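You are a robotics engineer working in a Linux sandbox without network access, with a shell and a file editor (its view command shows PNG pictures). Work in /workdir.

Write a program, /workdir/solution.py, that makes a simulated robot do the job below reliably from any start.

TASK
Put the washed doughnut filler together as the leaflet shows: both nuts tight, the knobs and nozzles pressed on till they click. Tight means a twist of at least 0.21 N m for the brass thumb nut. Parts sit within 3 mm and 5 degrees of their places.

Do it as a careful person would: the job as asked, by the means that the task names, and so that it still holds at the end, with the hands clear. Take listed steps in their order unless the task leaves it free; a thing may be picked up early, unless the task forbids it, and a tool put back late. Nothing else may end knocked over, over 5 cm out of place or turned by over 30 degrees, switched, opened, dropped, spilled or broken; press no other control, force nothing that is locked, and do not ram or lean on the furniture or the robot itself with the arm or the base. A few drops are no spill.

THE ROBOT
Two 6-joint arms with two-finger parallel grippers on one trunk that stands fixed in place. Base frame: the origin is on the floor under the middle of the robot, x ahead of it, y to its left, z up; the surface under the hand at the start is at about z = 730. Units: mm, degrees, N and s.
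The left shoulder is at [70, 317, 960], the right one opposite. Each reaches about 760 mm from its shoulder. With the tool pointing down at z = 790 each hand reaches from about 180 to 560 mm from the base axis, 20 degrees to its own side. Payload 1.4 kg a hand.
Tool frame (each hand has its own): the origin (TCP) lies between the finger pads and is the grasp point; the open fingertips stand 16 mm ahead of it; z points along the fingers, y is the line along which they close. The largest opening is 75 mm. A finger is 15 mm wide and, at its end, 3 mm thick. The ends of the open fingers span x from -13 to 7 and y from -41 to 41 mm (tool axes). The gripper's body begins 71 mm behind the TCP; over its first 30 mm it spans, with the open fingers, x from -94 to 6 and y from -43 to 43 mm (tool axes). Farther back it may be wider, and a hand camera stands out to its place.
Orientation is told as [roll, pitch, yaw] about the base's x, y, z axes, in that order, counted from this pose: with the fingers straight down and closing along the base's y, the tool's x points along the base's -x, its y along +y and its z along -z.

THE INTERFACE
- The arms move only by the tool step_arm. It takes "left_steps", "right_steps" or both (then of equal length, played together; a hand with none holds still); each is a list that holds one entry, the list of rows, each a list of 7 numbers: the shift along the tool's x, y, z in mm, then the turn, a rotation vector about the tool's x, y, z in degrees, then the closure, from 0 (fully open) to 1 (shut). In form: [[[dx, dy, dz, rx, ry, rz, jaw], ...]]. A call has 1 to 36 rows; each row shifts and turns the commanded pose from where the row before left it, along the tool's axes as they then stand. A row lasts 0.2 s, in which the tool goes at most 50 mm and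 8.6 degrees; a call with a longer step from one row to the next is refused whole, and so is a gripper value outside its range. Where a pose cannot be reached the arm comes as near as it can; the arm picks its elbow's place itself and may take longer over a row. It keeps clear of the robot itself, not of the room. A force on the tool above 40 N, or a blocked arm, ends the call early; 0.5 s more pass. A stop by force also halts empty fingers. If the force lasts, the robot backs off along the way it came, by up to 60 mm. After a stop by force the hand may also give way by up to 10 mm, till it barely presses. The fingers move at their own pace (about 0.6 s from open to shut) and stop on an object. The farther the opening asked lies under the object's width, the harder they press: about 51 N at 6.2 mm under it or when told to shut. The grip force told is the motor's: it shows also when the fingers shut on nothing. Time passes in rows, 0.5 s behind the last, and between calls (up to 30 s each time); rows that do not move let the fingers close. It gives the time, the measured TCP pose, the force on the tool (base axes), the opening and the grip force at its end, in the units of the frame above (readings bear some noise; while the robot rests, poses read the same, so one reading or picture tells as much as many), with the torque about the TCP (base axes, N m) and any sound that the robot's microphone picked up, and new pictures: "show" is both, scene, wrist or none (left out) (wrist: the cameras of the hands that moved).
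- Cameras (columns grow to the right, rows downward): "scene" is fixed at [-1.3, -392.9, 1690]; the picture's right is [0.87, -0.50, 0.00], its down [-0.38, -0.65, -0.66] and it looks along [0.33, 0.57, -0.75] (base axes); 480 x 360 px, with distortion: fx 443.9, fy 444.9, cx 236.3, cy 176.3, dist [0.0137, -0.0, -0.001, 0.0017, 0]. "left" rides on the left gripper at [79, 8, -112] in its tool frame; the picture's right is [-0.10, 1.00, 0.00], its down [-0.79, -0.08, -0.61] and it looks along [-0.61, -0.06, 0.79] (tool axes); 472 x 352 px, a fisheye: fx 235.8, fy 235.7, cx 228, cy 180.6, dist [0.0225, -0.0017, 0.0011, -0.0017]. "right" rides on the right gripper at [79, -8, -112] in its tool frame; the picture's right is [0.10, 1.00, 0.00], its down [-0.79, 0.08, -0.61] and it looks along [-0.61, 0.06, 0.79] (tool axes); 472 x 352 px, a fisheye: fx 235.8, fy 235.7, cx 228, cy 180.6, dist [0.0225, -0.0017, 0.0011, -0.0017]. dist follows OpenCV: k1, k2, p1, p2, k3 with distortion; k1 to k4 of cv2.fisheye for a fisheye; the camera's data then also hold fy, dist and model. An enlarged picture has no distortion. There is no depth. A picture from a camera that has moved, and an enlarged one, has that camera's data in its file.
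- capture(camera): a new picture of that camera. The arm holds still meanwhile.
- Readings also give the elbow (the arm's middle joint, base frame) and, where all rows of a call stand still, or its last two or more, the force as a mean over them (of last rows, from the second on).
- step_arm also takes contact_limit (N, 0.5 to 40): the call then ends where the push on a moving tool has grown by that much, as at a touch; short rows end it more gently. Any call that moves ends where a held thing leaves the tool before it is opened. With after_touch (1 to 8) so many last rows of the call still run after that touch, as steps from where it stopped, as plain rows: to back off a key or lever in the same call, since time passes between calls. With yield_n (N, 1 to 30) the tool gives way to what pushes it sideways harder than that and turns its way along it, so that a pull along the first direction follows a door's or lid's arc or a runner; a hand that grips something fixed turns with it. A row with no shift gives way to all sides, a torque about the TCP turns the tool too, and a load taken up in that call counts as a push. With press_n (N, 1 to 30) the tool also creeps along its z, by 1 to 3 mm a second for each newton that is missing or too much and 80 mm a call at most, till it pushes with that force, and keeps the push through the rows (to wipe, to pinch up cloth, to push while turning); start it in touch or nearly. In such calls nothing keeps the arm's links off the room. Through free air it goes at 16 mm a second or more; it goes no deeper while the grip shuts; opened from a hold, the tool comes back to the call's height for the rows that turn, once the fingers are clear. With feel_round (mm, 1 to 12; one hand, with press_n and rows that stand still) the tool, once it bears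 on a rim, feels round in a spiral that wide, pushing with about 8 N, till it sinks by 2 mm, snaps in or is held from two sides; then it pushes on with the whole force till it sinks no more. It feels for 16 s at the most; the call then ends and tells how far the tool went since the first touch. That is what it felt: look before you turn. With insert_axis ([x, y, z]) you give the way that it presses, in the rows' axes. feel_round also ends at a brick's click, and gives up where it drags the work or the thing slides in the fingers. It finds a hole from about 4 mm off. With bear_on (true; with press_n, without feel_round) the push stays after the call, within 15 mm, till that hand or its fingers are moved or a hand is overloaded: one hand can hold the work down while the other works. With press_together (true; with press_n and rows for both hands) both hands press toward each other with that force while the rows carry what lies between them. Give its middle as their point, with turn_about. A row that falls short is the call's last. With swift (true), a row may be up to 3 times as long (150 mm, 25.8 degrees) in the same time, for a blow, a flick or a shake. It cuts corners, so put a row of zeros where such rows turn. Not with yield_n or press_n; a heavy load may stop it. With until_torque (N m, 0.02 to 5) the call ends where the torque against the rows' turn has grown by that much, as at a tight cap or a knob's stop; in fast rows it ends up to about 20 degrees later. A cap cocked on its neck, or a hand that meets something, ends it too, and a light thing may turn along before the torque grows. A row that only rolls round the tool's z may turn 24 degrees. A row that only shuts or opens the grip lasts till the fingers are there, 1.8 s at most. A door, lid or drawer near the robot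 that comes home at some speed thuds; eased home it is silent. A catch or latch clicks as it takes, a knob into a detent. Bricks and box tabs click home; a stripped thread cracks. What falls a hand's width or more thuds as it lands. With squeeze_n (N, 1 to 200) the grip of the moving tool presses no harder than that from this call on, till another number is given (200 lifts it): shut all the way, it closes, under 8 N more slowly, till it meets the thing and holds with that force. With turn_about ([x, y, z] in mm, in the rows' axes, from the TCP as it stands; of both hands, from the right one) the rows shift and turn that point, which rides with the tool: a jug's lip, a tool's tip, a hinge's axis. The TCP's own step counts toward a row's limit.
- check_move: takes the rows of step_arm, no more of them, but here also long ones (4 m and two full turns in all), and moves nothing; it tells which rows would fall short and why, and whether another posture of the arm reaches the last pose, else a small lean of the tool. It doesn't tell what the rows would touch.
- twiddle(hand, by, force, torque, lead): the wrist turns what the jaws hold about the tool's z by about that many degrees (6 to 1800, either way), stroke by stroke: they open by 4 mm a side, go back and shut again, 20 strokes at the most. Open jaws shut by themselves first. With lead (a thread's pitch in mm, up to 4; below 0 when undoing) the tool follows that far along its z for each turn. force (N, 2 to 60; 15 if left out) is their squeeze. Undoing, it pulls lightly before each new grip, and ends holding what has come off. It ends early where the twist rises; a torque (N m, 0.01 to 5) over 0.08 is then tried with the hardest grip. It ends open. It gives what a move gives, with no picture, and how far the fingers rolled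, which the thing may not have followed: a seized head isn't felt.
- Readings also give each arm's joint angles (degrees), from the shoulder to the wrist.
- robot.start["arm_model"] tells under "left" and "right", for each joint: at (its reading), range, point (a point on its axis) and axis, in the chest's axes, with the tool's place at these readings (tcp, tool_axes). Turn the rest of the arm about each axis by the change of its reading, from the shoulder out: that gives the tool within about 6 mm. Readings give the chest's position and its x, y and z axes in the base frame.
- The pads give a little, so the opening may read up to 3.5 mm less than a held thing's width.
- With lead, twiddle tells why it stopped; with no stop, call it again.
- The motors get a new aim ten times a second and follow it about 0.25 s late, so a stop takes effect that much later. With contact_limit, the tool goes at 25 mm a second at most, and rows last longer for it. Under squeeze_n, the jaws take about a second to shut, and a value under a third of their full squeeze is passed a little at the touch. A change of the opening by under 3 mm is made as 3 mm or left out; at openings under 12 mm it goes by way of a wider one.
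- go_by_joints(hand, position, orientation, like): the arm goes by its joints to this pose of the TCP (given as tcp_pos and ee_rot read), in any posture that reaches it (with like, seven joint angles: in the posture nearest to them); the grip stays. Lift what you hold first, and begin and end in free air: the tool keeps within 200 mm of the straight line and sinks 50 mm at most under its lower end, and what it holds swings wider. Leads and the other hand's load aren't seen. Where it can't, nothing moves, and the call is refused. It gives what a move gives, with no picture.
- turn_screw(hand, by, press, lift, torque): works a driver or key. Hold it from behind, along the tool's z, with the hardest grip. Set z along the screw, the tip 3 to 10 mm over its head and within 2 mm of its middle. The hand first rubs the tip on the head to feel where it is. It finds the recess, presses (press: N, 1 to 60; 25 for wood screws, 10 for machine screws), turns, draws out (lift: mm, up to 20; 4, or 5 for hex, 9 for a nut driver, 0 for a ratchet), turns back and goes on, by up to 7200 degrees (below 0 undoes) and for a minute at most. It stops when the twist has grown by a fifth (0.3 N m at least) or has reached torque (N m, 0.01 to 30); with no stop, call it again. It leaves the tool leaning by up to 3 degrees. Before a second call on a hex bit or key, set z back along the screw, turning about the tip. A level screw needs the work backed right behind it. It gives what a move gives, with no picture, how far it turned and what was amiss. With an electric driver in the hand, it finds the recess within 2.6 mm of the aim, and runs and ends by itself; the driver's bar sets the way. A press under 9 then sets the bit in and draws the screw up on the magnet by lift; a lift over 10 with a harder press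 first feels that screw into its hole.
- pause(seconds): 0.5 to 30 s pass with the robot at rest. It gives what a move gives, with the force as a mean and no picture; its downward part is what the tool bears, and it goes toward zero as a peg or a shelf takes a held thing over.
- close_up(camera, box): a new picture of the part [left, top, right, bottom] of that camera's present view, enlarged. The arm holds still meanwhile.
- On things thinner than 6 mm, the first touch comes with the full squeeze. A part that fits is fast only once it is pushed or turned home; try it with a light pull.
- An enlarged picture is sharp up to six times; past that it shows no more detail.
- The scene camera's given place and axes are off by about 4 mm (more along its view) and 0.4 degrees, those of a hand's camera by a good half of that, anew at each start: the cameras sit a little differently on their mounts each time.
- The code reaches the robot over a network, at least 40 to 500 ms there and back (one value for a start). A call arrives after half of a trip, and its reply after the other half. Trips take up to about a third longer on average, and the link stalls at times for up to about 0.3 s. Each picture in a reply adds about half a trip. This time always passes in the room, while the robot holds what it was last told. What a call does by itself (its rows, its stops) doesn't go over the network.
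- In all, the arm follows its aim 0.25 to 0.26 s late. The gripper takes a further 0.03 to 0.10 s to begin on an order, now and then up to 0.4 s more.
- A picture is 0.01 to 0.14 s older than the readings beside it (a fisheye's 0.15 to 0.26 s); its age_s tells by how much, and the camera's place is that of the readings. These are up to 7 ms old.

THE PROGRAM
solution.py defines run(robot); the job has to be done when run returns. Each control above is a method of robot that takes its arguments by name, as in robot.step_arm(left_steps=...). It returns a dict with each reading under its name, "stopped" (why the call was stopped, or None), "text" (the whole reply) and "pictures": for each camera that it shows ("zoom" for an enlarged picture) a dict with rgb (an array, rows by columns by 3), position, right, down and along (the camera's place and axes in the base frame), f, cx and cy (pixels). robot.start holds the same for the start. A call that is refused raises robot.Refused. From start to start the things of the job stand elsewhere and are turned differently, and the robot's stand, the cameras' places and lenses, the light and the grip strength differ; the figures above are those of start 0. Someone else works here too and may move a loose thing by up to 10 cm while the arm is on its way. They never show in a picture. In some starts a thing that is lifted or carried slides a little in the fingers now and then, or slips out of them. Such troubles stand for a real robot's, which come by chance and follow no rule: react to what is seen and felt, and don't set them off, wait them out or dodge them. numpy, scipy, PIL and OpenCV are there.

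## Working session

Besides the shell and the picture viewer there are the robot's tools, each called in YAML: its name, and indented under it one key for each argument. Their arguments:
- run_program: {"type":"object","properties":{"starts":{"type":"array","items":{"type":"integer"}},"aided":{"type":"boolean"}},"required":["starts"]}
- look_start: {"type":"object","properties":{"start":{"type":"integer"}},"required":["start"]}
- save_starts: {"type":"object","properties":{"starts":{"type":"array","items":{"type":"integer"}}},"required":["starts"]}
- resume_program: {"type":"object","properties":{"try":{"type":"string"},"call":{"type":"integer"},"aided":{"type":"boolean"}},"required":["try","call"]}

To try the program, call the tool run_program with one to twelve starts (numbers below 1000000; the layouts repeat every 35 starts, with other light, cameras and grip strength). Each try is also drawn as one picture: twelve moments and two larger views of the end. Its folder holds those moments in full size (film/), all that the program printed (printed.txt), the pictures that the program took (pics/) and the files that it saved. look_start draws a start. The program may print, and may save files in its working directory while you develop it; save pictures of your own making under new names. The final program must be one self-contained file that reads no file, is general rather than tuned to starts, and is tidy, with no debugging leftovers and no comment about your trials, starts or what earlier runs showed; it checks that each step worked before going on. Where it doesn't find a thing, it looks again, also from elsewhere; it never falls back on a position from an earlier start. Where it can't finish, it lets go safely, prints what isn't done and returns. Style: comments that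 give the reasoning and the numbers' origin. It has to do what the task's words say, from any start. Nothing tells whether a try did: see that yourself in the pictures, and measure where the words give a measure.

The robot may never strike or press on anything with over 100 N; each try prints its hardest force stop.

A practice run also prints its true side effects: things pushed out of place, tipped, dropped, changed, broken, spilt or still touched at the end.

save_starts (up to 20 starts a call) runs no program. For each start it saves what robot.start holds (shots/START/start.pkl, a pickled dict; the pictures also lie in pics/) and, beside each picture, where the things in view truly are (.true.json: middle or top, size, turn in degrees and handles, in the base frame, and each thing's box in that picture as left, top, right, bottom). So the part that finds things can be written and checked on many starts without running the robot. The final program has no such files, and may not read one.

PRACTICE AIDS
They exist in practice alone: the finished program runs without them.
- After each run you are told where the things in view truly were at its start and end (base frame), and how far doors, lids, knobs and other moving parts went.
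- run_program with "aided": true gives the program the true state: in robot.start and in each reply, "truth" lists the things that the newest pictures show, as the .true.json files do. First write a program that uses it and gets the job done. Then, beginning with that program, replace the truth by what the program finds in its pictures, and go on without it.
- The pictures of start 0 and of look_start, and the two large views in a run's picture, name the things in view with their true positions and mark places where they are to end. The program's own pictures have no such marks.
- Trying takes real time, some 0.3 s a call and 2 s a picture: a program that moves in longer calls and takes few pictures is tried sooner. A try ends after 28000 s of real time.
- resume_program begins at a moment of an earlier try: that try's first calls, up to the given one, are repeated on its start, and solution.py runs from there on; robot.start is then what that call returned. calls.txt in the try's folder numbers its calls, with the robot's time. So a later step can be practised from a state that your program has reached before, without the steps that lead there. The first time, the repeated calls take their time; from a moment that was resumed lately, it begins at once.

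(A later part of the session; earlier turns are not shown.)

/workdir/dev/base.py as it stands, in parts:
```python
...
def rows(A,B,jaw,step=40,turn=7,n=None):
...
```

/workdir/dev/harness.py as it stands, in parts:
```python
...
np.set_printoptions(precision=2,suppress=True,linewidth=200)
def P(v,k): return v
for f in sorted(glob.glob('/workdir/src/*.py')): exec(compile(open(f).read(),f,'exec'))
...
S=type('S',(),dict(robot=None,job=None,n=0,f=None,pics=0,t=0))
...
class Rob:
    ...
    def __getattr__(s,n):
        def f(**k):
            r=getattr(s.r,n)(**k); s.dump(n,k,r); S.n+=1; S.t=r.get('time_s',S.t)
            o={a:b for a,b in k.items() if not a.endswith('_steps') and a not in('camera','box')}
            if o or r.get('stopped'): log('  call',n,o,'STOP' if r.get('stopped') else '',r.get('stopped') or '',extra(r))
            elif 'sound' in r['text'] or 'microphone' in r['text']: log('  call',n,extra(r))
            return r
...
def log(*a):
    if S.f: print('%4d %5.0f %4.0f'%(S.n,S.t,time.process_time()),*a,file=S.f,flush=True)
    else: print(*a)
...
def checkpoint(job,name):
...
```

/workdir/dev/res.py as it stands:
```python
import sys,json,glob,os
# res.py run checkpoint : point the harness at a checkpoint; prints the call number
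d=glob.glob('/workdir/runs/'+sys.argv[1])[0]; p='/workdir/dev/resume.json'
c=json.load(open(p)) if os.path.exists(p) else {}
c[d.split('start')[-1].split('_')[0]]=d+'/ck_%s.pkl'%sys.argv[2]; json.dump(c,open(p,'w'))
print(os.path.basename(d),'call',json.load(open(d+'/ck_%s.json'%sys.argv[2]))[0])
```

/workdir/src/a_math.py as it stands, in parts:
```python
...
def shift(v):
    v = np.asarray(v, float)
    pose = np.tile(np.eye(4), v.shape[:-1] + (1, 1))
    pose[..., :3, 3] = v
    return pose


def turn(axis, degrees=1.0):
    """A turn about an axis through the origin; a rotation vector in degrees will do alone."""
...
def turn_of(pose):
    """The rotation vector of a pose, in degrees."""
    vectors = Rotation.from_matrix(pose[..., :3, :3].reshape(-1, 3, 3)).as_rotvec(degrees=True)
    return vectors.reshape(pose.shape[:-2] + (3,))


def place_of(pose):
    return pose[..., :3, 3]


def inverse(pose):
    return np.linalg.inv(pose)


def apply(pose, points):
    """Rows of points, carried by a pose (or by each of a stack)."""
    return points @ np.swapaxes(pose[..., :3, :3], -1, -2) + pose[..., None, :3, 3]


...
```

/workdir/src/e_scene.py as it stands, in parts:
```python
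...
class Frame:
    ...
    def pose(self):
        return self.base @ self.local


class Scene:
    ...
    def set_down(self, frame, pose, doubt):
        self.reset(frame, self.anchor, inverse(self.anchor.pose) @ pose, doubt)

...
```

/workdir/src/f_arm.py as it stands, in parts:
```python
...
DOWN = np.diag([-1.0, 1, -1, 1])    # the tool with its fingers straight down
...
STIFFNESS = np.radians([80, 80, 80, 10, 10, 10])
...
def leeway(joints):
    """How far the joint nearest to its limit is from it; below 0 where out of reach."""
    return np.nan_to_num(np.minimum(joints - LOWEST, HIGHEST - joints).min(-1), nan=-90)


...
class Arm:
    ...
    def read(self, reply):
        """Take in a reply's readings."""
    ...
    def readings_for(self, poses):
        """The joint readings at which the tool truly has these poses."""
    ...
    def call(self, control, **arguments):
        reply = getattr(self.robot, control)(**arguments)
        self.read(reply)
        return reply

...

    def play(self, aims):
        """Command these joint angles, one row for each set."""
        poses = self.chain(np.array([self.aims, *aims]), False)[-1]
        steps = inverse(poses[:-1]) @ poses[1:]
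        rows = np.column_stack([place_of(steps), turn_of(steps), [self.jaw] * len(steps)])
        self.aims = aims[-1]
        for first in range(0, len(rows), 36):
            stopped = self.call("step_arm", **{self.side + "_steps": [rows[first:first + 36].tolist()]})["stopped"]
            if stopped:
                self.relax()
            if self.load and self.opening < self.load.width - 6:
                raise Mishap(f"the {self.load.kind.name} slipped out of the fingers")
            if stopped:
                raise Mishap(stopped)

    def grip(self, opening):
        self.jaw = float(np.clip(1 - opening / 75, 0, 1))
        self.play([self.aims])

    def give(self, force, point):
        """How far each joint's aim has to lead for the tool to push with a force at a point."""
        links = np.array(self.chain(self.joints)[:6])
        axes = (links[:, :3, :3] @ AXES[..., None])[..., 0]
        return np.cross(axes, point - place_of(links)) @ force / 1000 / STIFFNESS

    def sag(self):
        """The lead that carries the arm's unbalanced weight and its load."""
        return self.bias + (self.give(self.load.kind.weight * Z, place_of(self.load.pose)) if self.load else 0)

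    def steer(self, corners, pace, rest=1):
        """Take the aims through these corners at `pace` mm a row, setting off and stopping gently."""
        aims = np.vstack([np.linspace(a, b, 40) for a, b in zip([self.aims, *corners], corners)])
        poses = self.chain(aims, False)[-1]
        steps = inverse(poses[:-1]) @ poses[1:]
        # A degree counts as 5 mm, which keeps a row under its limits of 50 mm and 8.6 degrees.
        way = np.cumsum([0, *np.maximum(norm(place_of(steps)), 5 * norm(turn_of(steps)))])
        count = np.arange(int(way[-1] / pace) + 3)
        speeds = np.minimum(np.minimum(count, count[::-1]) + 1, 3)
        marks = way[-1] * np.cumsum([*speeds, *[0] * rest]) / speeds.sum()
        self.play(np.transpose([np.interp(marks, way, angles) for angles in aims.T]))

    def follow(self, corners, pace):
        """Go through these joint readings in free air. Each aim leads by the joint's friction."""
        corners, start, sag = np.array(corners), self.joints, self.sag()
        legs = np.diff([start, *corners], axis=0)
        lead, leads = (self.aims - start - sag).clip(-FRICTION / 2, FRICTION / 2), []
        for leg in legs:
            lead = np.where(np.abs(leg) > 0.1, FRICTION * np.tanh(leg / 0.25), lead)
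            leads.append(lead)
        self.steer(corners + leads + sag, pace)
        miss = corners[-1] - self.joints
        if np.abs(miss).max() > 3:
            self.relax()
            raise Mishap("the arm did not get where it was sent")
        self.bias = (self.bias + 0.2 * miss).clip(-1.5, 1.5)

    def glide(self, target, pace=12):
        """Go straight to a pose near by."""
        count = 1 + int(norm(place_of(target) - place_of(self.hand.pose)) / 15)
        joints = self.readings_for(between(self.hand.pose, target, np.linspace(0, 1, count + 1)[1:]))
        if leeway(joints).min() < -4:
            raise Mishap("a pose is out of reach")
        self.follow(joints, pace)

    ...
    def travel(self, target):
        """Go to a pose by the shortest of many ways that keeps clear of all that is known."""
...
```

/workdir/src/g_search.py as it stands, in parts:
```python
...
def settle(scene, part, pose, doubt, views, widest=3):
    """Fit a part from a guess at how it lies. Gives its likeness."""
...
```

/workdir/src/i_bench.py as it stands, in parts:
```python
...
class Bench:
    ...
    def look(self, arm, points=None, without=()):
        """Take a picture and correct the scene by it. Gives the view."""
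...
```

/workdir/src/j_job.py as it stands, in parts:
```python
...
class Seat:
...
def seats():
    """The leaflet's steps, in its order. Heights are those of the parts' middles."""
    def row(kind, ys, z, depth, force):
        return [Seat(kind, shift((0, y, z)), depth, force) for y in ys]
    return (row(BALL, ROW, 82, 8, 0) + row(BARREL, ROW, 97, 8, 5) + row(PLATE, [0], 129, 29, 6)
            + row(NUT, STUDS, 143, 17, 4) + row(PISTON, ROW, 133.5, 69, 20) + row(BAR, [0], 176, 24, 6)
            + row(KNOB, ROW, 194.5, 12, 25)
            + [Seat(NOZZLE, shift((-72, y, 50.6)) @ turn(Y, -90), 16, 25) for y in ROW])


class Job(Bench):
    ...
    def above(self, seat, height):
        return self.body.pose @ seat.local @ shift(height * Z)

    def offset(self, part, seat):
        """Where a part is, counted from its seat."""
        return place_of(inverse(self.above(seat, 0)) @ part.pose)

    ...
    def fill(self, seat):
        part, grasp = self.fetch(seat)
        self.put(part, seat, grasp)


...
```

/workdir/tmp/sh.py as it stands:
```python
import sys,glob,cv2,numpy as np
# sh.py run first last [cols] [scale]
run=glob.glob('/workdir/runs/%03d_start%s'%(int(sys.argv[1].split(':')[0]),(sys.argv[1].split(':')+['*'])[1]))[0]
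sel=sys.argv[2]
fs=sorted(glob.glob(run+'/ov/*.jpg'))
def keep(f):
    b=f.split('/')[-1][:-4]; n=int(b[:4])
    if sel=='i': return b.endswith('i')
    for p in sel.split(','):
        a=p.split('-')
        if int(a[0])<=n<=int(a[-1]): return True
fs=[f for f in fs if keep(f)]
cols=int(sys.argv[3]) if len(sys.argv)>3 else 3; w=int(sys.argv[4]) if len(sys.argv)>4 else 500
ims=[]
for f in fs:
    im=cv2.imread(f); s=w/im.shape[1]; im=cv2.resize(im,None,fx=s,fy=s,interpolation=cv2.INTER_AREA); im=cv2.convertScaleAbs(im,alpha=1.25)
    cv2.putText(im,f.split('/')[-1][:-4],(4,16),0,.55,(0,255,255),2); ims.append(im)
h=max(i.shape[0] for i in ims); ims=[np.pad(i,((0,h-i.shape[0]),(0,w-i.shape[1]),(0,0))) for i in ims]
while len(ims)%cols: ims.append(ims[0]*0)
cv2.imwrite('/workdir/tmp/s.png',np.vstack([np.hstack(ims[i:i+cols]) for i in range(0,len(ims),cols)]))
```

```bash
cd /workdir && cut -c1-600 runs/018_start4/dev.log | grep -v -e go_by -e settle; python tmp/sh.py 18 212-260 4 400
```

```text
 212     0    1 resumed /workdir/runs/017_start4/ck_s06.pkl
 212     0    1 nut(297.3,259.6,738.6|z -0.00,-0.01,1.00|x 1.00,0.02,0.00) True
 212     0    1 nut(251.7,153.8,738.2|z -0.00,-0.01,1.00|x 1.00,-0.01,0.00) True
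 212     0    1 [np.float64(0.26613088537673335), np.float64(0.3842828656756266)]
 215   356    1   look l f235 0.47 of 417
 216   356    1   look l f1030 0.51 of 76
 216   356    1 pick nut(297.5,260.3,738.6|z -0.00,-0.01,1.00|x 1.00,0.02,0.00) (297.5,260.2,750.6|z 0.00,0.01,-1.00|x 0.02,-1.00,-0.01)
 220   363    1 gripped 28.10 28.00
 223   370    1   look l f235 0.63 of 1487
 224   370    1   look l f1053 0.38 of 122
 226   372    2   look l f1059 0.38 of 111
 226   372    2 inhand [-0.81 -0.05  0.9  -0.06  1.19  0.  ]
 226   372    2 CHECKPOINT nutheld call 226
 227   374    2 hover [ 0.25  0.21 20.6 ]
 228   376    2 tap [0.08 0.25 8.82] [0.2, 0.6, 0.2]
 229   378    2 tap [0.62 0.48 7.94] [2.2, 1.2, 5.0]
 230   378    2   look l f1064 0.51 of 91
 230   378    2 [0.8  0.66 7.84]
 233   383    2 hover [ 0.59  0.44 20.19]
 234   385    2 tap [0.79 0.58 8.21] [-0.9, 1.5, -1.7]
 235   387    2 tap [1.13 0.91 7.94] [2.2, 0.5, 6.6]
 236   387    2   look l f1064 0.54 of 91
 236   387    2 [1.08 0.91 7.8 ]
 238   390    2 hover [ 2.99  0.5  20.64]
 239   392    2 tap [1.26 0.4  9.54] [-0.8, -0.3, -0.8]
 240   394    2 tap [1.68 0.3  7.84] [-0.9, 0.9, 5.4]
 241   394    2   look l f1062 0.50 of 91
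 241   394    2 [1.52 0.42 7.71]
 244   400    2 tap [0.63 0.94 9.92] [1.1, -0.7, 1.2]
 244   400    2 CHECKPOINT nuton call 244
 245   461    2   call twiddle {'hand': 'left', 'by': 360, 'force': 15, 'lead': 1.25}   fingers rolled: 136.0 | strokes: 4 F=[1.49, -0.13, -0.11] T=[0.02, 0.01, -0.02] w=74.9
 245   461    2 time_s: 460.8
left_tcp_pos: [375.5, 329.1, 886.6]
left_ee_rot: [-4.1, 1.0, -99.3]
left_contact_force: [1.0, -0.2, 0.2]
left_mean force: [1.49, -0.13, -0.11]
left_wrist_torque: [0.02, 0.01, -0.02]
left_grip_width: 74.9
left_finger_force: 0.1
left_joint angles: [3.4, 15.2, 0.0, 109.3, 59.4, 91.4, -95.8]
left_elbow: [149.0, 294.9, 1214.9]
right_tcp_pos: [293.8, -411.6, 1001.6]
right_ee_rot: [-0.1, -0.4, -25.2]
right_contact_force: [0.0, 0.4, -0.6]
right_mean force: [-0.26, 0.07, 0.03]
right_wrist_torque: [-0.01, 0.0, -0.01]
right_grip_width: 74.9
right_finger_force: 0.0
right_joint angles: [-25.4, 6.5, 0.0, 92.7, 80.4, 90.1, -0.3]
right_elbow: [105.0, -321.2, 1222.1]
chest position: [-0.1, -0.1, 960.0]
chest axes: [[1.0, 0.0, 0.0], [0.0, 1.0, 0.0], [0.0, 0.0, 1.0]]
fingers rolled: 136.0
strokes: 4
 247   462    2   look l f235 0.64 of 493
 248   462    2   look l f1070 0.49 of 192
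 248   462    2 [0.12 0.15 7.57] [-0.48  3.3  14.38]
```

View /workdir/tmp/s.png

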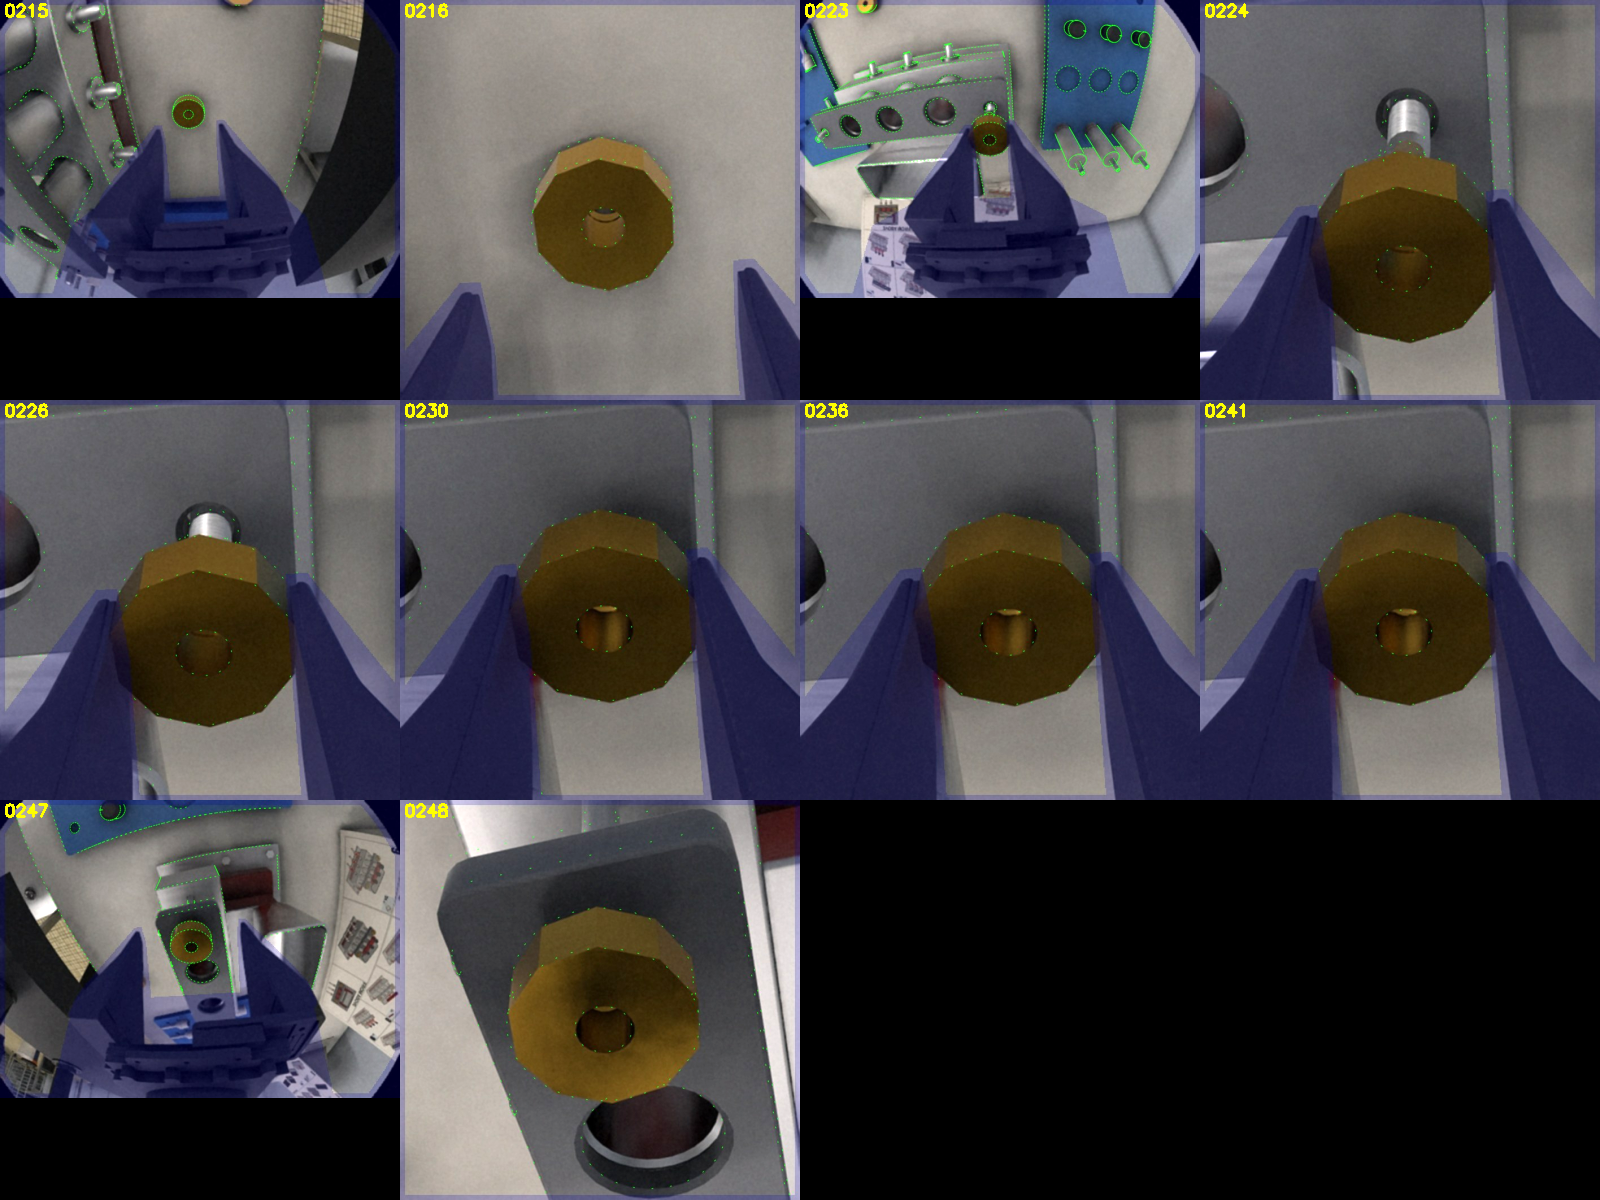

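```bash
cd /workdir && python - <<'E'
def sub(f,a,b,n=1):
    s=open(f).read(); assert s.count(a)>=1,(f,a); open(f,'w').write(s.replace(a,b) if n==0 else s.replace(a,b,n))
sub('src/f_arm.py','''    def play(self, aims):
        """Command these joint angles, one row for each set."""''','''    def play(self, aims, **options):
        """Command these joint angles, one row for each set."""''')
sub('src/f_arm.py','''            stopped = self.call("step_arm", **{self.side + "_steps": [rows[first:first + 36].tolist()]})["stopped"]
''','''            options[self.side + "_steps"] = [rows[first:first + 36].tolist()]
            stopped = self.call("step_arm", **options)["stopped"]
''')
sub('src/f_arm.py','''    def grip(self, opening):
        self.jaw = float(np.clip(1 - opening / 75, 0, 1))
        self.play([self.aims])''','''    def grip(self, opening, squeeze=200):
        self.jaw = float(np.clip(1 - opening / 75, 0, 1))
        self.play([self.aims], squeeze_n=squeeze)''')
sub('src/f_arm.py','def steer(self, corners, pace, rest=1):','def steer(self, corners, pace, rest=1, **options):')
sub('src/f_arm.py','for angles in aims.T]))','for angles in aims.T]), **options)')
sub('dev/harness.py',"o={a:b for a,b in k.items() if not a.endswith('_steps') and a not in('camera','box')}","o={a:b for a,b in k.items() if not a.endswith('_steps') and a not in('camera','box','squeeze_n','position','orientation','hand')}")
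sub('dev/harness.py',"print('%4d %5.0f %4.0f'%(S.n,S.t,time.process_time())","print('%4d %4.0f %3.0f %4.0f'%(S.n,S.t,time.process_time(),time.time()-T0)")
sub('dev/harness.py',"def P(v,k): return v","T0=time.time()\ndef P(v,k): return v")
E
python dev/res.py 018_start4 nuton
cat > solution.py <<'E'
import sys; sys.path.insert(0,'/workdir/dev')
import harness as H
from harness import *
def body(job):
    arm=job.left; seat=job.seats[7]; part=arm.load
    h=7.8
    def path(a,b,h,pitch=0):
        r=np.linspace(a,b,19)
        j=arm.readings_for(job.above(seat,0)@shift(np.outer(h+12-pitch*(r-a)/360,Z))@turn(Z,-r)@DOWN); return j
    log(leeway(path(-90,90,8)))
    arm.load=None; job.scene.set_down(part,job.above(seat,h),(.5,.5,1,1,1,0))
    arm.steer([arm.joints+arm.sag()],10,0)
    arm.grip(40); arm.follow(path(0,-90,h),38)
    for i in range(18):
        arm.grip(0,12); w=arm.opening
        try: arm.steer(path(-90,90,h-.5,1.25)+arm.sag(),38,until_torque=0.12); st=0
        except Mishap as e: st=1; log('stop',e)
        rel=inverse(job.above(seat,0))@arm.hand.pose; roll=-turn_of(rel@DOWN)[2]
        log(i,'w',w,arm.opening,arm.reply['left_finger_force'],place_of(rel),roll,arm.reply['left_wrist_torque'],arm.reply['left_contact_force'])
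        if st: checkpoint(job,'nutstop'); break
        arm.grip(40); h-=.625
        arm.follow(path(roll,-90,h),38)
        if i%2==1:
            job.scene.set_down(part,job.above(seat,h),(.3,.3,1.5,.5,.5,0))
            job.look(arm,apply(part.pose,part.shape.hull)); o=job.offset(part,seat); log('seen',o); h=o[2]
def run(robot): H.run(robot,body)
E
```

```text
018_start4 call 244
```

resume_program:
  try: "018_start4"
  call: 244

```text
start 4: the program ran to its end; ended at 715 s after 78 calls; force stops 0; side effects: filler nut1 is still touched; picture: runs/019_start4/film.png
truly, at the start (base frame, mm): red valve ball middle [497.0, 622.0, 739.0], turned 110.0 degrees; steel barrel middle [540.0, 481.0, 760.0], turned 145.0 degrees; white piston middle [482.0, 545.0, 796.0], turned -92.0 degrees; red valve ball middle [304.0, 204.0, 739.0], turned 5.0 degrees; steel barrel middle [557.0, 354.0, 760.0], turned 45.0 degrees; white piston middle [481.0, 490.0, 796.0], turned -92.0 degrees; red valve ball middle [324.0, 617.0, 739.0], turned 177.0 degrees; steel barrel middle [232.0, 350.0, 760.0], turned 117.0 degrees; white piston middle [479.0, 435.0, 796.0], turned -92.0 degrees; grey clamp plate middle [372.0, -106.0, 760.0], turned 8.0 degrees; red press bar middle [382.0, -173.0, 760.0], turned 8.0 degrees; black knob middle [317.0, 550.0, 763.0], turned -92.0 degrees; white nozzle middle [269.0, -46.0, 750.0], turned -82.0 degrees; black knob middle [316.0, 495.0, 762.0], turned -92.0 degrees; white nozzle middle [261.0, 8.0, 750.0], turned -82.0 degrees; black knob middle [314.0, 440.0, 762.0], turned -92.0 degrees
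truly, at the end (base frame, mm): steel barrel middle [374.0, 280.0, 827.0], turned 86.0 degrees; white piston middle [482.0, 545.0, 796.0], turned -92.0 degrees; steel barrel middle [374.0, 170.0, 827.0], turned 106.0 degrees; white piston middle [481.0, 490.0, 796.0], turned -92.0 degrees; steel barrel middle [374.0, 225.0, 827.0], turned -167.0 degrees; white piston middle [479.0, 435.0, 796.0], turned -92.0 degrees; grey clamp plate middle [375.0, 226.0, 869.0], turned -90.0 degrees; red press bar middle [382.0, -173.0, 760.0], turned 8.0 degrees; black knob middle [317.0, 550.0, 763.0], turned -92.0 degrees; white nozzle middle [269.0, -46.0, 750.0], turned -82.0 degrees; black knob middle [316.0, 495.0, 762.0], turned -92.0 degrees; white nozzle middle [261.0, 8.0, 750.0], turned -82.0 degrees; black knob middle [314.0, 440.0, 762.0], turned -92.0 degrees; white nozzle middle [395.0, 28.0, 750.0], turned -82.0 degrees; brass thumb nut middle [375.0, 327.0, 870.0], turned -77.0 degrees; brass thumb nut middle [234.0, 161.0, 738.0], turned 20.0 degrees
```

```bash
cd /workdir && cut -c1-400 runs/019_start4/dev.log | grep -v -e go_by -e settle -e "call step_arm {'until_torque': 0.12}   "
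```

```text
 244    0   0   32 resumed /workdir/runs/018_start4/ck_nuton.pkl
 244    0   0   32 [21.91 21.31 20.71 20.13 19.59 19.13 18.75 18.49 18.35 18.35 18.47 18.73 19.09 19.55 20.08 20.67 21.28 21.88 22.47]
 249  417   1   43 0 w 27.4 27.4 9.7 [ 0.38  1.35 19.08] 89.19448884933372 [-0.02, 0.02, 0.05] [0.1, 0.8, 0.7]
 253  436   1   54 1 w 27.4 27.4 10.0 [ 0.61  0.78 17.1 ] 88.90326798285822 [0.0, -0.07, 0.04] [-0.3, 1.5, 0.7]
 256  443   1   59   look l f1064 0.26 of 123
 256  443   1   59 seen [0.02 0.02 6.64]
 258  455   1   67 2 w 27.4 27.4 13.8 [ 0.65  1.14 17.76] 88.77574165126482 [-0.05, -0.01, 0.04] [2.0, 1.0, 1.8]
 262  473   1   78 3 w 27.4 27.4 10.1 [ 0.58  1.97 17.28] 88.77480248731813 [0.02, -0.07, 0.07] [1.6, -0.3, 0.2]
 265  480   1   82   look l f1066 0.23 of 124
 265  480   1   82 seen [-0.    0.    5.39]
 267  492   1   90 4 w 27.4 27.4 9.8 [ 0.66  1.95 15.72] 88.95174704180893 [-0.05, -0.01, 0.0] [1.3, 0.9, 0.2]
 271  511   1  102 5 w 27.4 27.4 9.6 [ 0.49  2.19 15.26] 88.96898901370193 [-0.01, -0.09, 0.04] [0.4, -0.8, 0.5]
 274  518   1  105   look l f1065 0.24 of 123
 274  518   1  105 seen [0.   0.   4.14]
 276  530   1  114 6 w 27.4 27.4 9.9 [ 0.36  1.53 16.89] 88.87256171657417 [0.0, -0.09, -0.04] [0.8, 1.5, 0.7]
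 280  549   1  125 7 w 27.4 27.4 9.3 [ 0.29  1.76 15.02] 89.08115669373815 [0.03, -0.04, 0.03] [-2.9, 0.8, 0.2]
 283  556   1  129   look l f1064 0.27 of 122
 283  556   1  129 seen [0.   0.05 3.25]
 285  569   1  147 8 w 27.4 27.4 9.3 [ 0.61  1.37 13.19] 88.57477443604016 [-0.06, -0.06, 0.04] [0.2, 0.8, 0.6]
 289  588   1  169 9 w 27.4 27.4 9.6 [ 0.53  1.59 13.97] 88.88774961412996 [-0.01, 0.06, 0.01] [2.1, 0.7, 4.7]
 292  595   1  173   look l f1064 0.25 of 126
 292  595   1  173 seen [ 0. -0.  2.]
 294  607   1  193 10 w 27.4 27.4 9.0 [ 0.61  1.05 13.04] 88.97955305512968 [-0.05, -0.08, 0.05] [0.7, 0.0, 2.5]
 298  621   1  209 11 w 27.4 27.4 9.4 [ 0.49  1.66 12.33] 88.65064318349928 [-0.03, -0.15, 0.06] [-0.1, 0.5, 1.2]
 301  628   2  214   look l f1062 0.28 of 136
 301  628   2  214 seen [-0.05  0.03  0.52]
 303  640   2  229 12 w 27.4 27.4 8.0 [ 0.51  0.94 11.9 ] 88.87077911787419 [-0.04, -0.01, 0.04] [0.8, 0.4, 1.3]
 307  659   2  250 13 w 27.4 27.4 9.4 [ 0.52  1.15 10.56] 88.66591523500786 [-0.01, 0.03, 0.07] [1.3, 0.6, 0.8]
 310  665   2  256   look l f1064 0.31 of 135
 310  665   2  256 seen [ 0.02  0.05 -0.2 ]
 312  677   2  279 14 w 27.4 27.4 9.9 [ 0.78  0.72 10.43] 88.33679320676822 [-0.09, -0.1, 0.04] [-0.3, 0.7, 0.4]
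 316  696   2  318 15 w 27.4 27.4 10.2 [ 0.71  0.93 10.55] 87.85259646988871 [-0.07, -0.04, 0.04] [1.0, 1.3, 0.4]
 319  703   2  323   look l f1065 0.35 of 130
 319  703   2  323 seen [ 0.05  0.07 -0.25]
 321  714   2  340   call step_arm {'until_torque': 0.12} STOP stopped in row 25 (left hand): the torque grew by the amount asked; the commanded pose is now the measured one  F=[-1.7, 0.1, -1.0] T=[0.06, 0.1, -0.02] w=27.4
 322  715   2  342 stop stopped in row 25 (left hand): the torque grew by the amount asked; the commanded pose is now the measured one
 322  715   2  342 16 w 27.4 27.4 9.9 [0.35 2.35 9.3 ] 77.52770487887449 [0.02, 0.04, 0.04] [-0.3, -0.1, -0.2]
 322  715   2  342 CHECKPOINT nutstop call 322
```

```bash
cd /workdir && python tmp/sh.py 19 256,274,292,310 2 700
```

```text
(no output)
```

View /workdir/tmp/s.png

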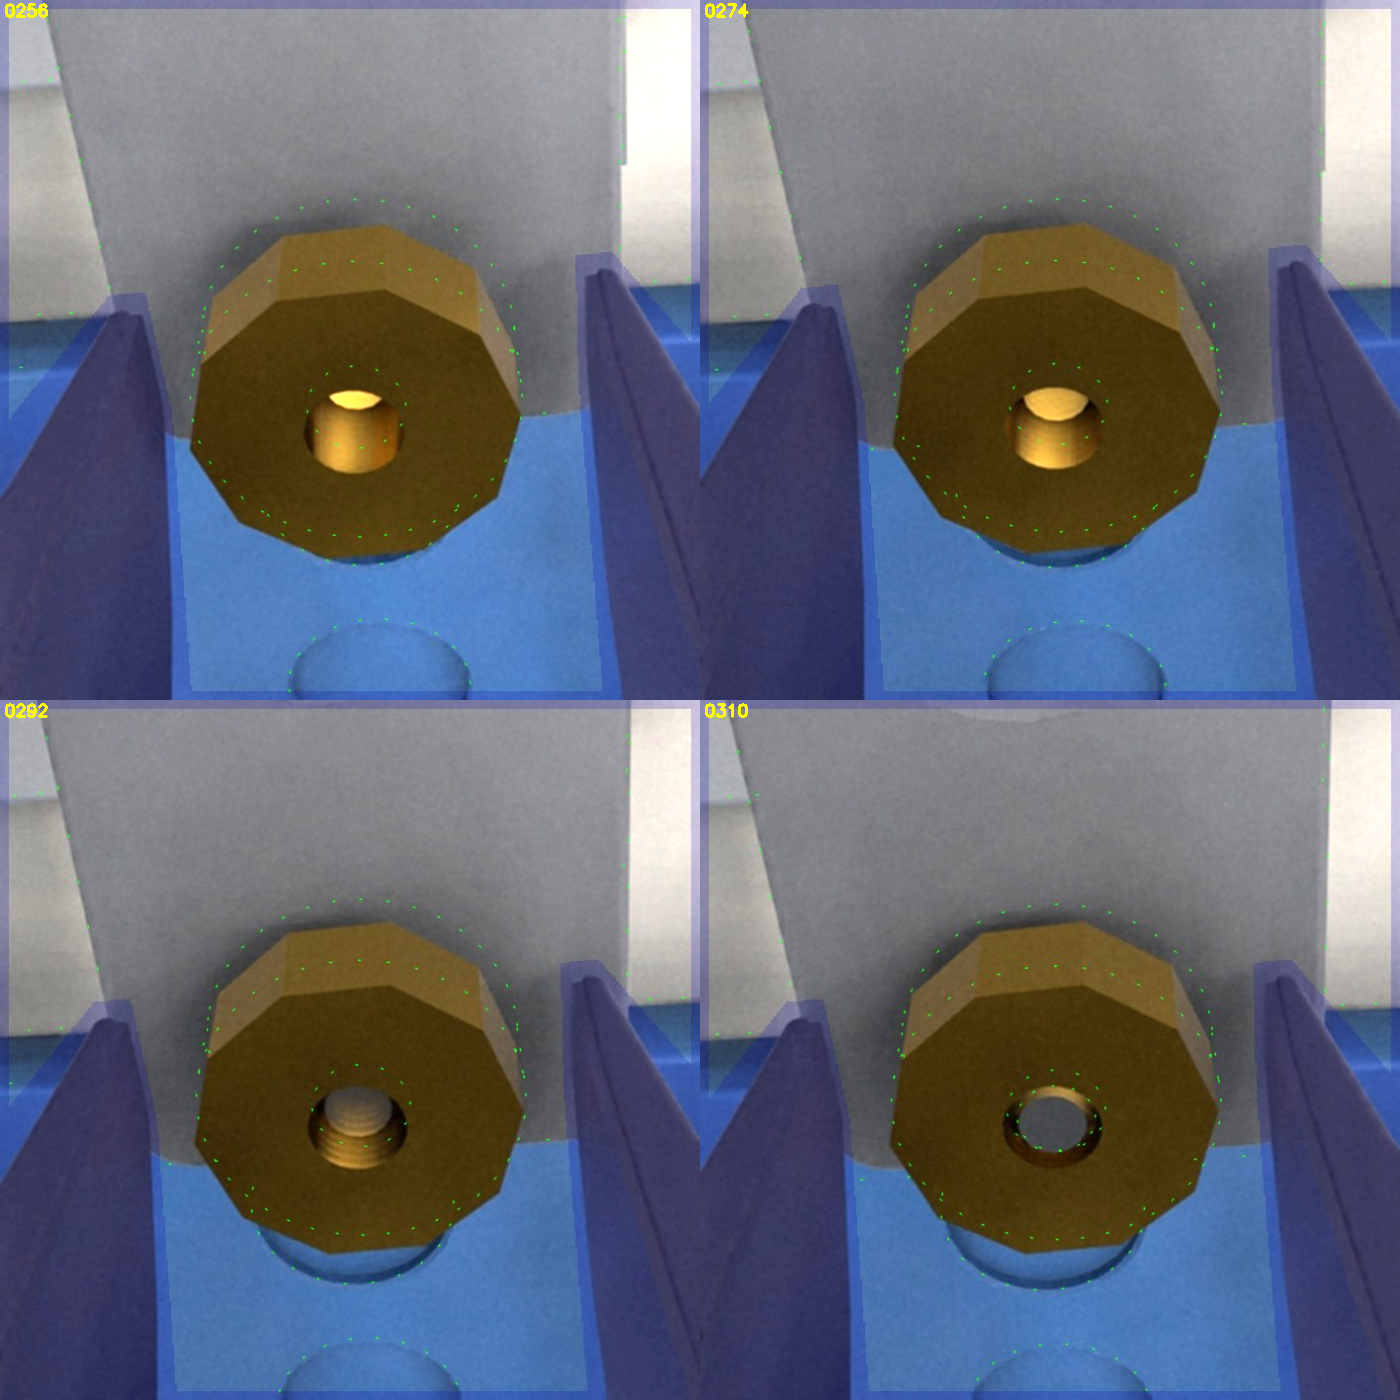

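```bash
cd /workdir && python - <<'E'
def sub(f,a,b,n=1):
    s=open(f).read(); assert s.count(a)>=1,(f,a); open(f,'w').write(s.replace(a,b) if n==0 else s.replace(a,b,n))
sub('src/f_arm.py','''    def give(self, force, point):
        """How far each joint's aim has to lead for the tool to push with a force at a point."""''','''    def give(self, force, point, torque=0 * Z):
        """How far each joint's aim has to lead for a force at a point (N) and a torque (N m)."""''')
sub('src/f_arm.py','return np.cross(axes, point - place_of(links)) @ force / 1000 / STIFFNESS','return (np.cross(axes, point - place_of(links)) @ force / 1000 + axes @ torque) / STIFFNESS')
sub('src/f_arm.py','def follow(self, corners, pace):','def follow(self, corners, pace, **options):')
sub('src/f_arm.py','self.steer(corners + leads + sag, pace)','self.steer(corners + leads + sag, pace, **options)')
sub('src/j_job.py','row(NUT, STUDS, 143, 17, 4)','row(NUT, STUDS, 150.8, 8, 3)')
sub('dev/harness.py',"'position','orientation','hand')","'position','orientation','hand','swift','until_torque')")
E
python dev/res.py 017_start4 s06
cat > solution.py <<'E'
import sys; sys.path.insert(0,'/workdir/dev')
import harness as H
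from harness import *
def rolled(job,seat,rolls,heights):
    arm=job.left; centre=job.above(seat,0)
    facing=np.degrees(np.arctan2(*(place_of(centre)-arm.shoulder)[1::-1]))-turn_of(centre)[2]
    return centre@shift(np.multiply.outer(np.add(heights,12),Z))@turn(Z,facing-np.asarray(rolls))@DOWN
def roll_of(job,seat): return turn_of(inverse(rolled(job,seat,0,0))@job.left.hand.pose)[2]
def see(job,seat,h):
    arm=job.left; part=seat.part
    job.scene.set_down(part,job.above(seat,h),(.2,.2,2,.5,.5,0))
    job.look(arm); job.look(arm,apply(part.pose,part.shape.hull)); o=job.offset(part,seat); log('seen',h,o); return o[2]
def run_down(job,seat):
    arm=job.left; h=0
    arm.grip(42)
    arm.travel(rolled(job,seat,-90,h+25)); see(job,seat,h)
    arm.glide(rolled(job,seat,-90,h))
    r=np.linspace(-90,90,19)
    for i in range(12):
        arm.grip(0,12); w=arm.opening
        j=arm.readings_for(rolled(job,seat,r,h-(r+90)/360*1.25))
        try: arm.steer(j+arm.sag()+arm.give(-1.5*Z,place_of(seat.part.pose)),100,swift=True,until_torque=0.2)
        except Mishap as e: log('stop',e)
        h-=.625
        log(i,'w',w,arm.opening,place_of(inverse(job.above(seat,h))@arm.hand.pose),roll_of(job,seat),arm.reply['left_wrist_torque'],arm.reply['left_contact_force'])
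        arm.grip(42)
        if i==11: see(job,seat,h)
        arm.follow(arm.readings_for(rolled(job,seat,r[::-1],h)),100,swift=True)
    see(job,seat,h); seat.h=h
    arm.glide(rolled(job,seat,-90,h+35))
def body(job):
    job.scene.anchor=job.body
    job.seats[7:]=seats()[7:]
    for s in job.seats[7:9]: job.fill(s)
    checkpoint(job,'nutson')
    for s in job.seats[7:9]: run_down(job,s)
    checkpoint(job,'nutsdown')
def run(robot): H.run(robot,body)
E
cp solution.py tmp/x_nut.py
```

```text
017_start4 call 212
```

resume_program:
  try: "017_start4"
  call: 212

```text
start 4: the program ran to its end; ended at 683 s after 161 calls; force stops 0; side effects: none; picture: runs/020_start4/film.png
truly, at the start (base frame, mm): red valve ball middle [497.0, 622.0, 739.0], turned 110.0 degrees; steel barrel middle [540.0, 481.0, 760.0], turned 145.0 degrees; white piston middle [482.0, 545.0, 796.0], turned -92.0 degrees; red valve ball middle [304.0, 204.0, 739.0], turned 5.0 degrees; steel barrel middle [557.0, 354.0, 760.0], turned 45.0 degrees; white piston middle [481.0, 490.0, 796.0], turned -92.0 degrees; red valve ball middle [324.0, 617.0, 739.0], turned 177.0 degrees; steel barrel middle [232.0, 350.0, 760.0], turned 117.0 degrees; white piston middle [479.0, 435.0, 796.0], turned -92.0 degrees; grey clamp plate middle [372.0, -106.0, 760.0], turned 8.0 degrees; red press bar middle [382.0, -173.0, 760.0], turned 8.0 degrees; black knob middle [317.0, 550.0, 763.0], turned -92.0 degrees; white nozzle middle [269.0, -46.0, 750.0], turned -82.0 degrees; black knob middle [316.0, 495.0, 762.0], turned -92.0 degrees; white nozzle middle [261.0, 8.0, 750.0], turned -82.0 degrees; black knob middle [314.0, 440.0, 762.0], turned -92.0 degrees
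truly, at the end (base frame, mm): steel barrel middle [374.0, 280.0, 827.0], turned 86.0 degrees; white piston middle [482.0, 545.0, 796.0], turned -92.0 degrees; steel barrel middle [374.0, 170.0, 827.0], turned 106.0 degrees; white piston middle [481.0, 490.0, 796.0], turned -92.0 degrees; steel barrel middle [374.0, 225.0, 827.0], turned -167.0 degrees; white piston middle [479.0, 435.0, 796.0], turned -92.0 degrees; grey clamp plate middle [374.0, 225.0, 859.0], turned -90.0 degrees; red press bar middle [382.0, -173.0, 760.0], turned 8.0 degrees; black knob middle [317.0, 550.0, 763.0], turned -92.0 degrees; white nozzle middle [269.0, -46.0, 750.0], turned -82.0 degrees; black knob middle [316.0, 495.0, 762.0], turned -92.0 degrees; white nozzle middle [261.0, 8.0, 750.0], turned -82.0 degrees; black knob middle [314.0, 440.0, 762.0], turned -92.0 degrees; white nozzle middle [395.0, 28.0, 750.0], turned -82.0 degrees; brass thumb nut middle [375.0, 327.0, 873.0], turned -157.0 degrees; brass thumb nut middle [375.0, 123.0, 873.0], turned 136.0 degrees
```

```bash
cd /workdir && cut -c1-300 runs/020_start4/dev.log | grep -v -e go_by -e settle
```

```text
 212    0   1    1 resumed /workdir/runs/017_start4/ck_s06.pkl
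 212    0   1    2 plan nut(297.3,259.6,738.6|z -0.00,-0.01,1.00|x 1.00,0.02,0.00) [0.29 0.39] (0.0,0.0,12.0|z 0.00,0.00,-1.00|x -1.00,0.00,0.00)
 215  356   1    7   look l f235 0.48 of 425
 216  356   1    8   look l f1027 0.53 of 76
 216  356   1    8 pick nut(297.4,260.2,738.6|z -0.00,-0.01,1.00|x 1.00,0.02,0.00) (297.4,260.1,750.6|z 0.00,0.01,-1.00|x 0.02,-1.00,-0.01)
 220  363   2   13 gripped 28.10 28.00
 223  369   2   19   look l f235 0.61 of 624
 224  369   2   20   look l f1056 0.35 of 125
 226  371   2   23   look l f1060 0.43 of 115
 226  371   2   23 inhand [-1.11 -0.02  0.96 -0.02  0.92  0.  ]
 229  376   2   29 tap [0. 0. 0.] [ 0.18 -0.55 10.62] [-0.43  1.48  1.21] [0.40 0.10 -0.30]
 230  378   2   31 pushed [-0.19  2.13  0.08] [0.60 0.60 4.60]
 234  382   2   36   look l f235 0.64 of 708
 235  382   3   37   look l f1023 0.33 of 207
 235  382   3   37 placed [ 0.04  1.99 -0.89] 0.21
 235  382   3   37 plan nut(251.7,153.8,738.2|z -0.00,-0.01,1.00|x 1.00,-0.01,0.00) [0.39] (-1.6,0.0,11.9|z 0.17,0.00,-0.98|x -0.98,0.00,-0.17)
 238  391   3   46   look l f235 0.58 of 501
 239  391   3   47   look l f1025 0.51 of 77
 239  391   3   47 pick nut(252.1,153.0,738.1|z -0.00,-0.02,1.00|x 1.00,0.00,0.00) (252.5,154.4,749.9|z -0.04,-0.15,-0.99|x 0.25,0.95,-0.16)
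 242  397   3   50 gripped 28.10 28.00
 245  405   3   62   look l f235 0.55 of 1476
 246  405   4   63   look l f1051 0.42 of 133
 248  407   4   65   look l f1059 0.48 of 117
 248  407   4   65 inhand [-0.21 -0.03  0.25 -0.02 -0.48  0.  ]
 251  412   4   71 tap [0. 0. 0.] [-0.15  0.51 10.76] [1.33 0.23 0.55] [0.10 -0.60 1.40]
 252  414   4   74 pushed [ 1.03 -0.1   0.48] [1.40 -0.30 4.80]
 256  418   4   78   look l f235 0.57 of 1605
 257  418   4   80   look l f1015 0.47 of 189
 257  418   4   80 placed [ 1.31 -0.38 -0.06] 0.38
 257  418   4   80 CHECKPOINT nutson call 257
 260  424   4   85   look l f235 0.56 of 510
 261  424   4   86   look l f1042 0.25 of 143
 261  424   4   86 seen 0 [0.05 0.06 2.39]
 264  431   4   92 0 w 28.1 28.1 [ 0.6  -0.2   9.29] 89.53294199558232 [0.03, -0.05, 0.03] [0.7, -0.2, 1.3]
 268  440   5   98 1 w 27.7 27.7 [ 0.45  0.57 12.6 ] 89.50333305578769 [-0.05, 0.03, 0.03] [0.3, 0.3, 3.2]
 272  451   5  106 2 w 27.7 27.4 [ 0.56  0.38 12.41] 89.60584365306995 [-0.04, -0.08, 0.02] [1.2, -1.0, 1.9]
 276  462   5  116 3 w 27.4 27.4 [ 0.47  1.31 12.48] 89.40959262519459 [-0.09, 0.08, 0.03] [2.4, -0.2, 4.5]
 280  472   5  128 4 w 27.4 27.4 [ 0.64  1.07 12.02] 89.38733540994198 [-0.05, 0.04, 0.02] [0.3, 0.7, 3.4]
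 284  483   5  139 5 w 27.4 27.4 [ 0.36  1.51 11.66] 89.58952970256327 [-0.03, -0.08, 0.03] [1.5, 0.0, 1.3]
 288  493   5  148 6 w 27.4 27.4 [ 0.65  1.5  12.05] 89.48126823860626 [-0.04, 0.06, 0.01] [-1.1, 1.4, 2.7]
 292  505   5  157 7 w 27.4 27.4 [ 0.35  0.46 11.77] 89.39048025824614 [-0.1, -0.01, 0.05] [0.1, -0.2, 2.7]
 296  515   5  169 8 w 27.4 27.4 [ 0.54  1.38 12.01] 89.47938913877712 [-0.03, 0.08, 0.03] [1.3, -0.4, 1.9]
 300  525   5  184 9 w 27.4 27.4 [ 0.74  1.7  12.49] 89.27342663230607 [-0.11, -0.06, 0.02] [0.2, -0.1, 3.2]
 304  535   5  200 10 w 27.4 27.4 [ 0.58  0.91 11.21] 89.48718264425632 [-0.01, -0.1, -0.02] [1.4, -0.5, 2.1]
 308  545   5  212 11 w 27.4 27.4 [ 0.31  1.01 11.68] 89.61919457958878 [0.01, -0.03, 0.03] [0.9, 0.0, 2.4]
 310  546   5  215   look l f235 0.65 of 433
 311  546   5  216   look l f1066 0.34 of 148
 311  546   5  216 seen -7.5 [ 0.06 -0.03 -7.57]
 313  550   5  219   look l f235 0.60 of 407
 314  550   5  220   look l f1064 0.32 of 118
 314  550   5  220 seen -7.5 [ 0.02  0.06 -5.29]
 318  556   6  225   look l f235 0.48 of 925
 319  556   6  226   look l f1045 0.33 of 182
 319  556   6  226 seen 0 [ 0.1  -0.    0.74]
 322  564   6  232 0 w 27.7 27.7 [ 0.78 -0.64  9.62] 89.8436844884333 [0.0, 0.09, 0.04] [1.0, -1.5, 2.0]
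 326  574   6  239 1 w 27.7 27.7 [ 0.65 -0.94 11.87] 89.63195425655645 [-0.05, 0.09, 0.05] [0.4, -1.7, 1.4]
 330  584   6  246 2 w 27.7 27.7 [ 1.04 -0.11 11.3 ] 89.50455049783334 [-0.11, -0.11, 0.02] [0.1, -0.6, 2.6]
 334  595   6  251 3 w 27.7 27.4 [ 0.99 -0.61 11.34] 89.62281675119988 [-0.04, -0.04, 0.06] [0.3, -0.8, 2.4]
 338  605   6  257 4 w 27.7 27.4 [ 0.78 -0.62 11.72] 89.53473302958199 [-0.12, -0.09, 0.03] [-0.8, -1.1, 4.4]
 342  615   6  265 5 w 27.7 27.4 [ 1.21  0.1  12.33] 89.64591545271895 [-0.05, -0.03, 0.01] [0.6, -0.5, 2.5]
 346  625   6  274 6 w 27.4 27.4 [ 1.01  0.2  12.12] 89.64054897905213 [-0.06, -0.06, 0.03] [0.8, -0.1, 2.4]
 350  635   6  282 7 w 27.4 27.4 [ 0.91  0.1  11.64] 89.6409415055451 [-0.07, -0.07, 0.05] [0.3, -0.6, 1.3]
 354  644   6  291 8 w 27.4 27.4 [ 0.7  -0.11 12.35] 89.44122145622674 [-0.05, -0.06, 0.0] [-0.4, 0.2, 1.8]
 358  655   6  304 9 w 27.4 27.4 [ 0.88 -0.4  11.89] 89.4220351121053 [-0.18, -0.11, 0.01] [0.1, -0.4, 2.1]
 362  665   6  315 10 w 27.4 27.4 [ 0.49 -0.52 12.33] 89.54727746334082 [-0.1, -0.05, 0.1] [0.7, 0.1, 1.7]
 366  675   6  327 11 w 27.7 27.4 [ 0.9  -0.19 12.37] 89.13638053071142 [-0.07, -0.06, 0.01] [1.1, 0.1, 1.3]
 368  676   6  329   look l f235 0.55 of 538
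 369  676   6  330   look l f1065 0.31 of 157
 369  676   6  330 seen -7.5 [ 0.07 -0.1  -6.31]
 371  680   7  333   look l f235 0.52 of 840
 372  680   7  334   look l f1065 0.43 of 151
 372  680   7  334 seen -7.5 [ 0.1   0.02 -6.22]
 373  683   7  335 CHECKPOINT nutsdown call 373
```

```bash
cd /workdir && python dev/res.py 020_start4 nutsdown
python - <<'E'
s=open('/workdir/tmp/x_nut.py').read()
s=s[:s.index('def body')]+'''
def snug(job,seat,torques):
    arm=job.left; h=-7.8
    arm.grip(42); arm.travel(rolled(job,seat,-60,h+25)); job.look(arm); arm.settle(rolled(job,seat,-60,h),1.2)
    arm.grip(0,12); log('w',arm.opening)
    r=np.linspace(-60,90,16)
    try: arm.steer(arm.readings_for(rolled(job,seat,r,h+0*r))+arm.sag(),15,until_torque=0.08)
    except Mishap as e: log('stop',e)
    log('roll',roll_of(job,seat),arm.opening,arm.reply['left_wrist_torque'])
    arm.grip(0); log('hard',roll_of(job,seat),arm.opening,arm.reply['left_finger_force'])
    for t in torques:
        for k in range(3):
            r0=roll_of(job,seat)
            base=arm.readings_for(rolled(job,seat,r0,h))
            arm.steer([base+arm.sag()+arm.give(0*Z,0*Z,-t*Z)],8,2)
            log(t,'roll %.2f'%roll_of(job,seat),'lead',arm.aims-arm.joints,arm.opening,arm.reply['left_wrist_torque'],arm.reply['left_contact_force'])
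    arm.steer([arm.joints+arm.sag()],10,0); arm.grip(42); arm.glide(arm.hand.pose@shift(-35*Z))
def body(job):
    snug(job,job.seats[8],[.15,.25])
    snug(job,job.seats[7],[.15,.25,.35,.45])
    checkpoint(job,'tight')
    snug(job,job.seats[8],[.25,.35,.45,.6,.8,1.0,1.3])
def run(robot): H.run(robot,body)
'''
open('/workdir/solution.py','w').write(s)
E
```

```text
020_start4 call 373
```

resume_program:
  try: "020_start4"
  call: 373

```text
start 4: the program ran to its end; ended at 804 s after 75 calls; force stops 0; side effects: none; picture: runs/021_start4/film.png
truly, at the start (base frame, mm): red valve ball middle [497.0, 622.0, 739.0], turned 110.0 degrees; steel barrel middle [540.0, 481.0, 760.0], turned 145.0 degrees; white piston middle [482.0, 545.0, 796.0], turned -92.0 degrees; red valve ball middle [304.0, 204.0, 739.0], turned 5.0 degrees; steel barrel middle [557.0, 354.0, 760.0], turned 45.0 degrees; white piston middle [481.0, 490.0, 796.0], turned -92.0 degrees; red valve ball middle [324.0, 617.0, 739.0], turned 177.0 degrees; steel barrel middle [232.0, 350.0, 760.0], turned 117.0 degrees; white piston middle [479.0, 435.0, 796.0], turned -92.0 degrees; grey clamp plate middle [372.0, -106.0, 760.0], turned 8.0 degrees; red press bar middle [382.0, -173.0, 760.0], turned 8.0 degrees; black knob middle [317.0, 550.0, 763.0], turned -92.0 degrees; white nozzle middle [269.0, -46.0, 750.0], turned -82.0 degrees; black knob middle [316.0, 495.0, 762.0], turned -92.0 degrees; white nozzle middle [261.0, 8.0, 750.0], turned -82.0 degrees; black knob middle [314.0, 440.0, 762.0], turned -92.0 degrees
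truly, at the end (base frame, mm): steel barrel middle [374.0, 280.0, 827.0], turned 86.0 degrees; white piston middle [482.0, 545.0, 796.0], turned -92.0 degrees; steel barrel middle [374.0, 170.0, 827.0], turned 106.0 degrees; white piston middle [481.0, 490.0, 796.0], turned -92.0 degrees; steel barrel middle [374.0, 225.0, 827.0], turned -167.0 degrees; white piston middle [479.0, 435.0, 796.0], turned -92.0 degrees; grey clamp plate middle [374.0, 225.0, 859.0], turned -90.0 degrees; red press bar middle [382.0, -173.0, 760.0], turned 8.0 degrees; black knob middle [317.0, 550.0, 763.0], turned -92.0 degrees; white nozzle middle [269.0, -46.0, 750.0], turned -82.0 degrees; black knob middle [316.0, 495.0, 762.0], turned -92.0 degrees; white nozzle middle [261.0, 8.0, 750.0], turned -82.0 degrees; black knob middle [314.0, 440.0, 762.0], turned -92.0 degrees; white nozzle middle [395.0, 28.0, 750.0], turned -82.0 degrees; brass thumb nut middle [375.0, 327.0, 873.0], turned -169.0 degrees; brass thumb nut middle [375.0, 123.0, 873.0], turned 91.0 degrees
```

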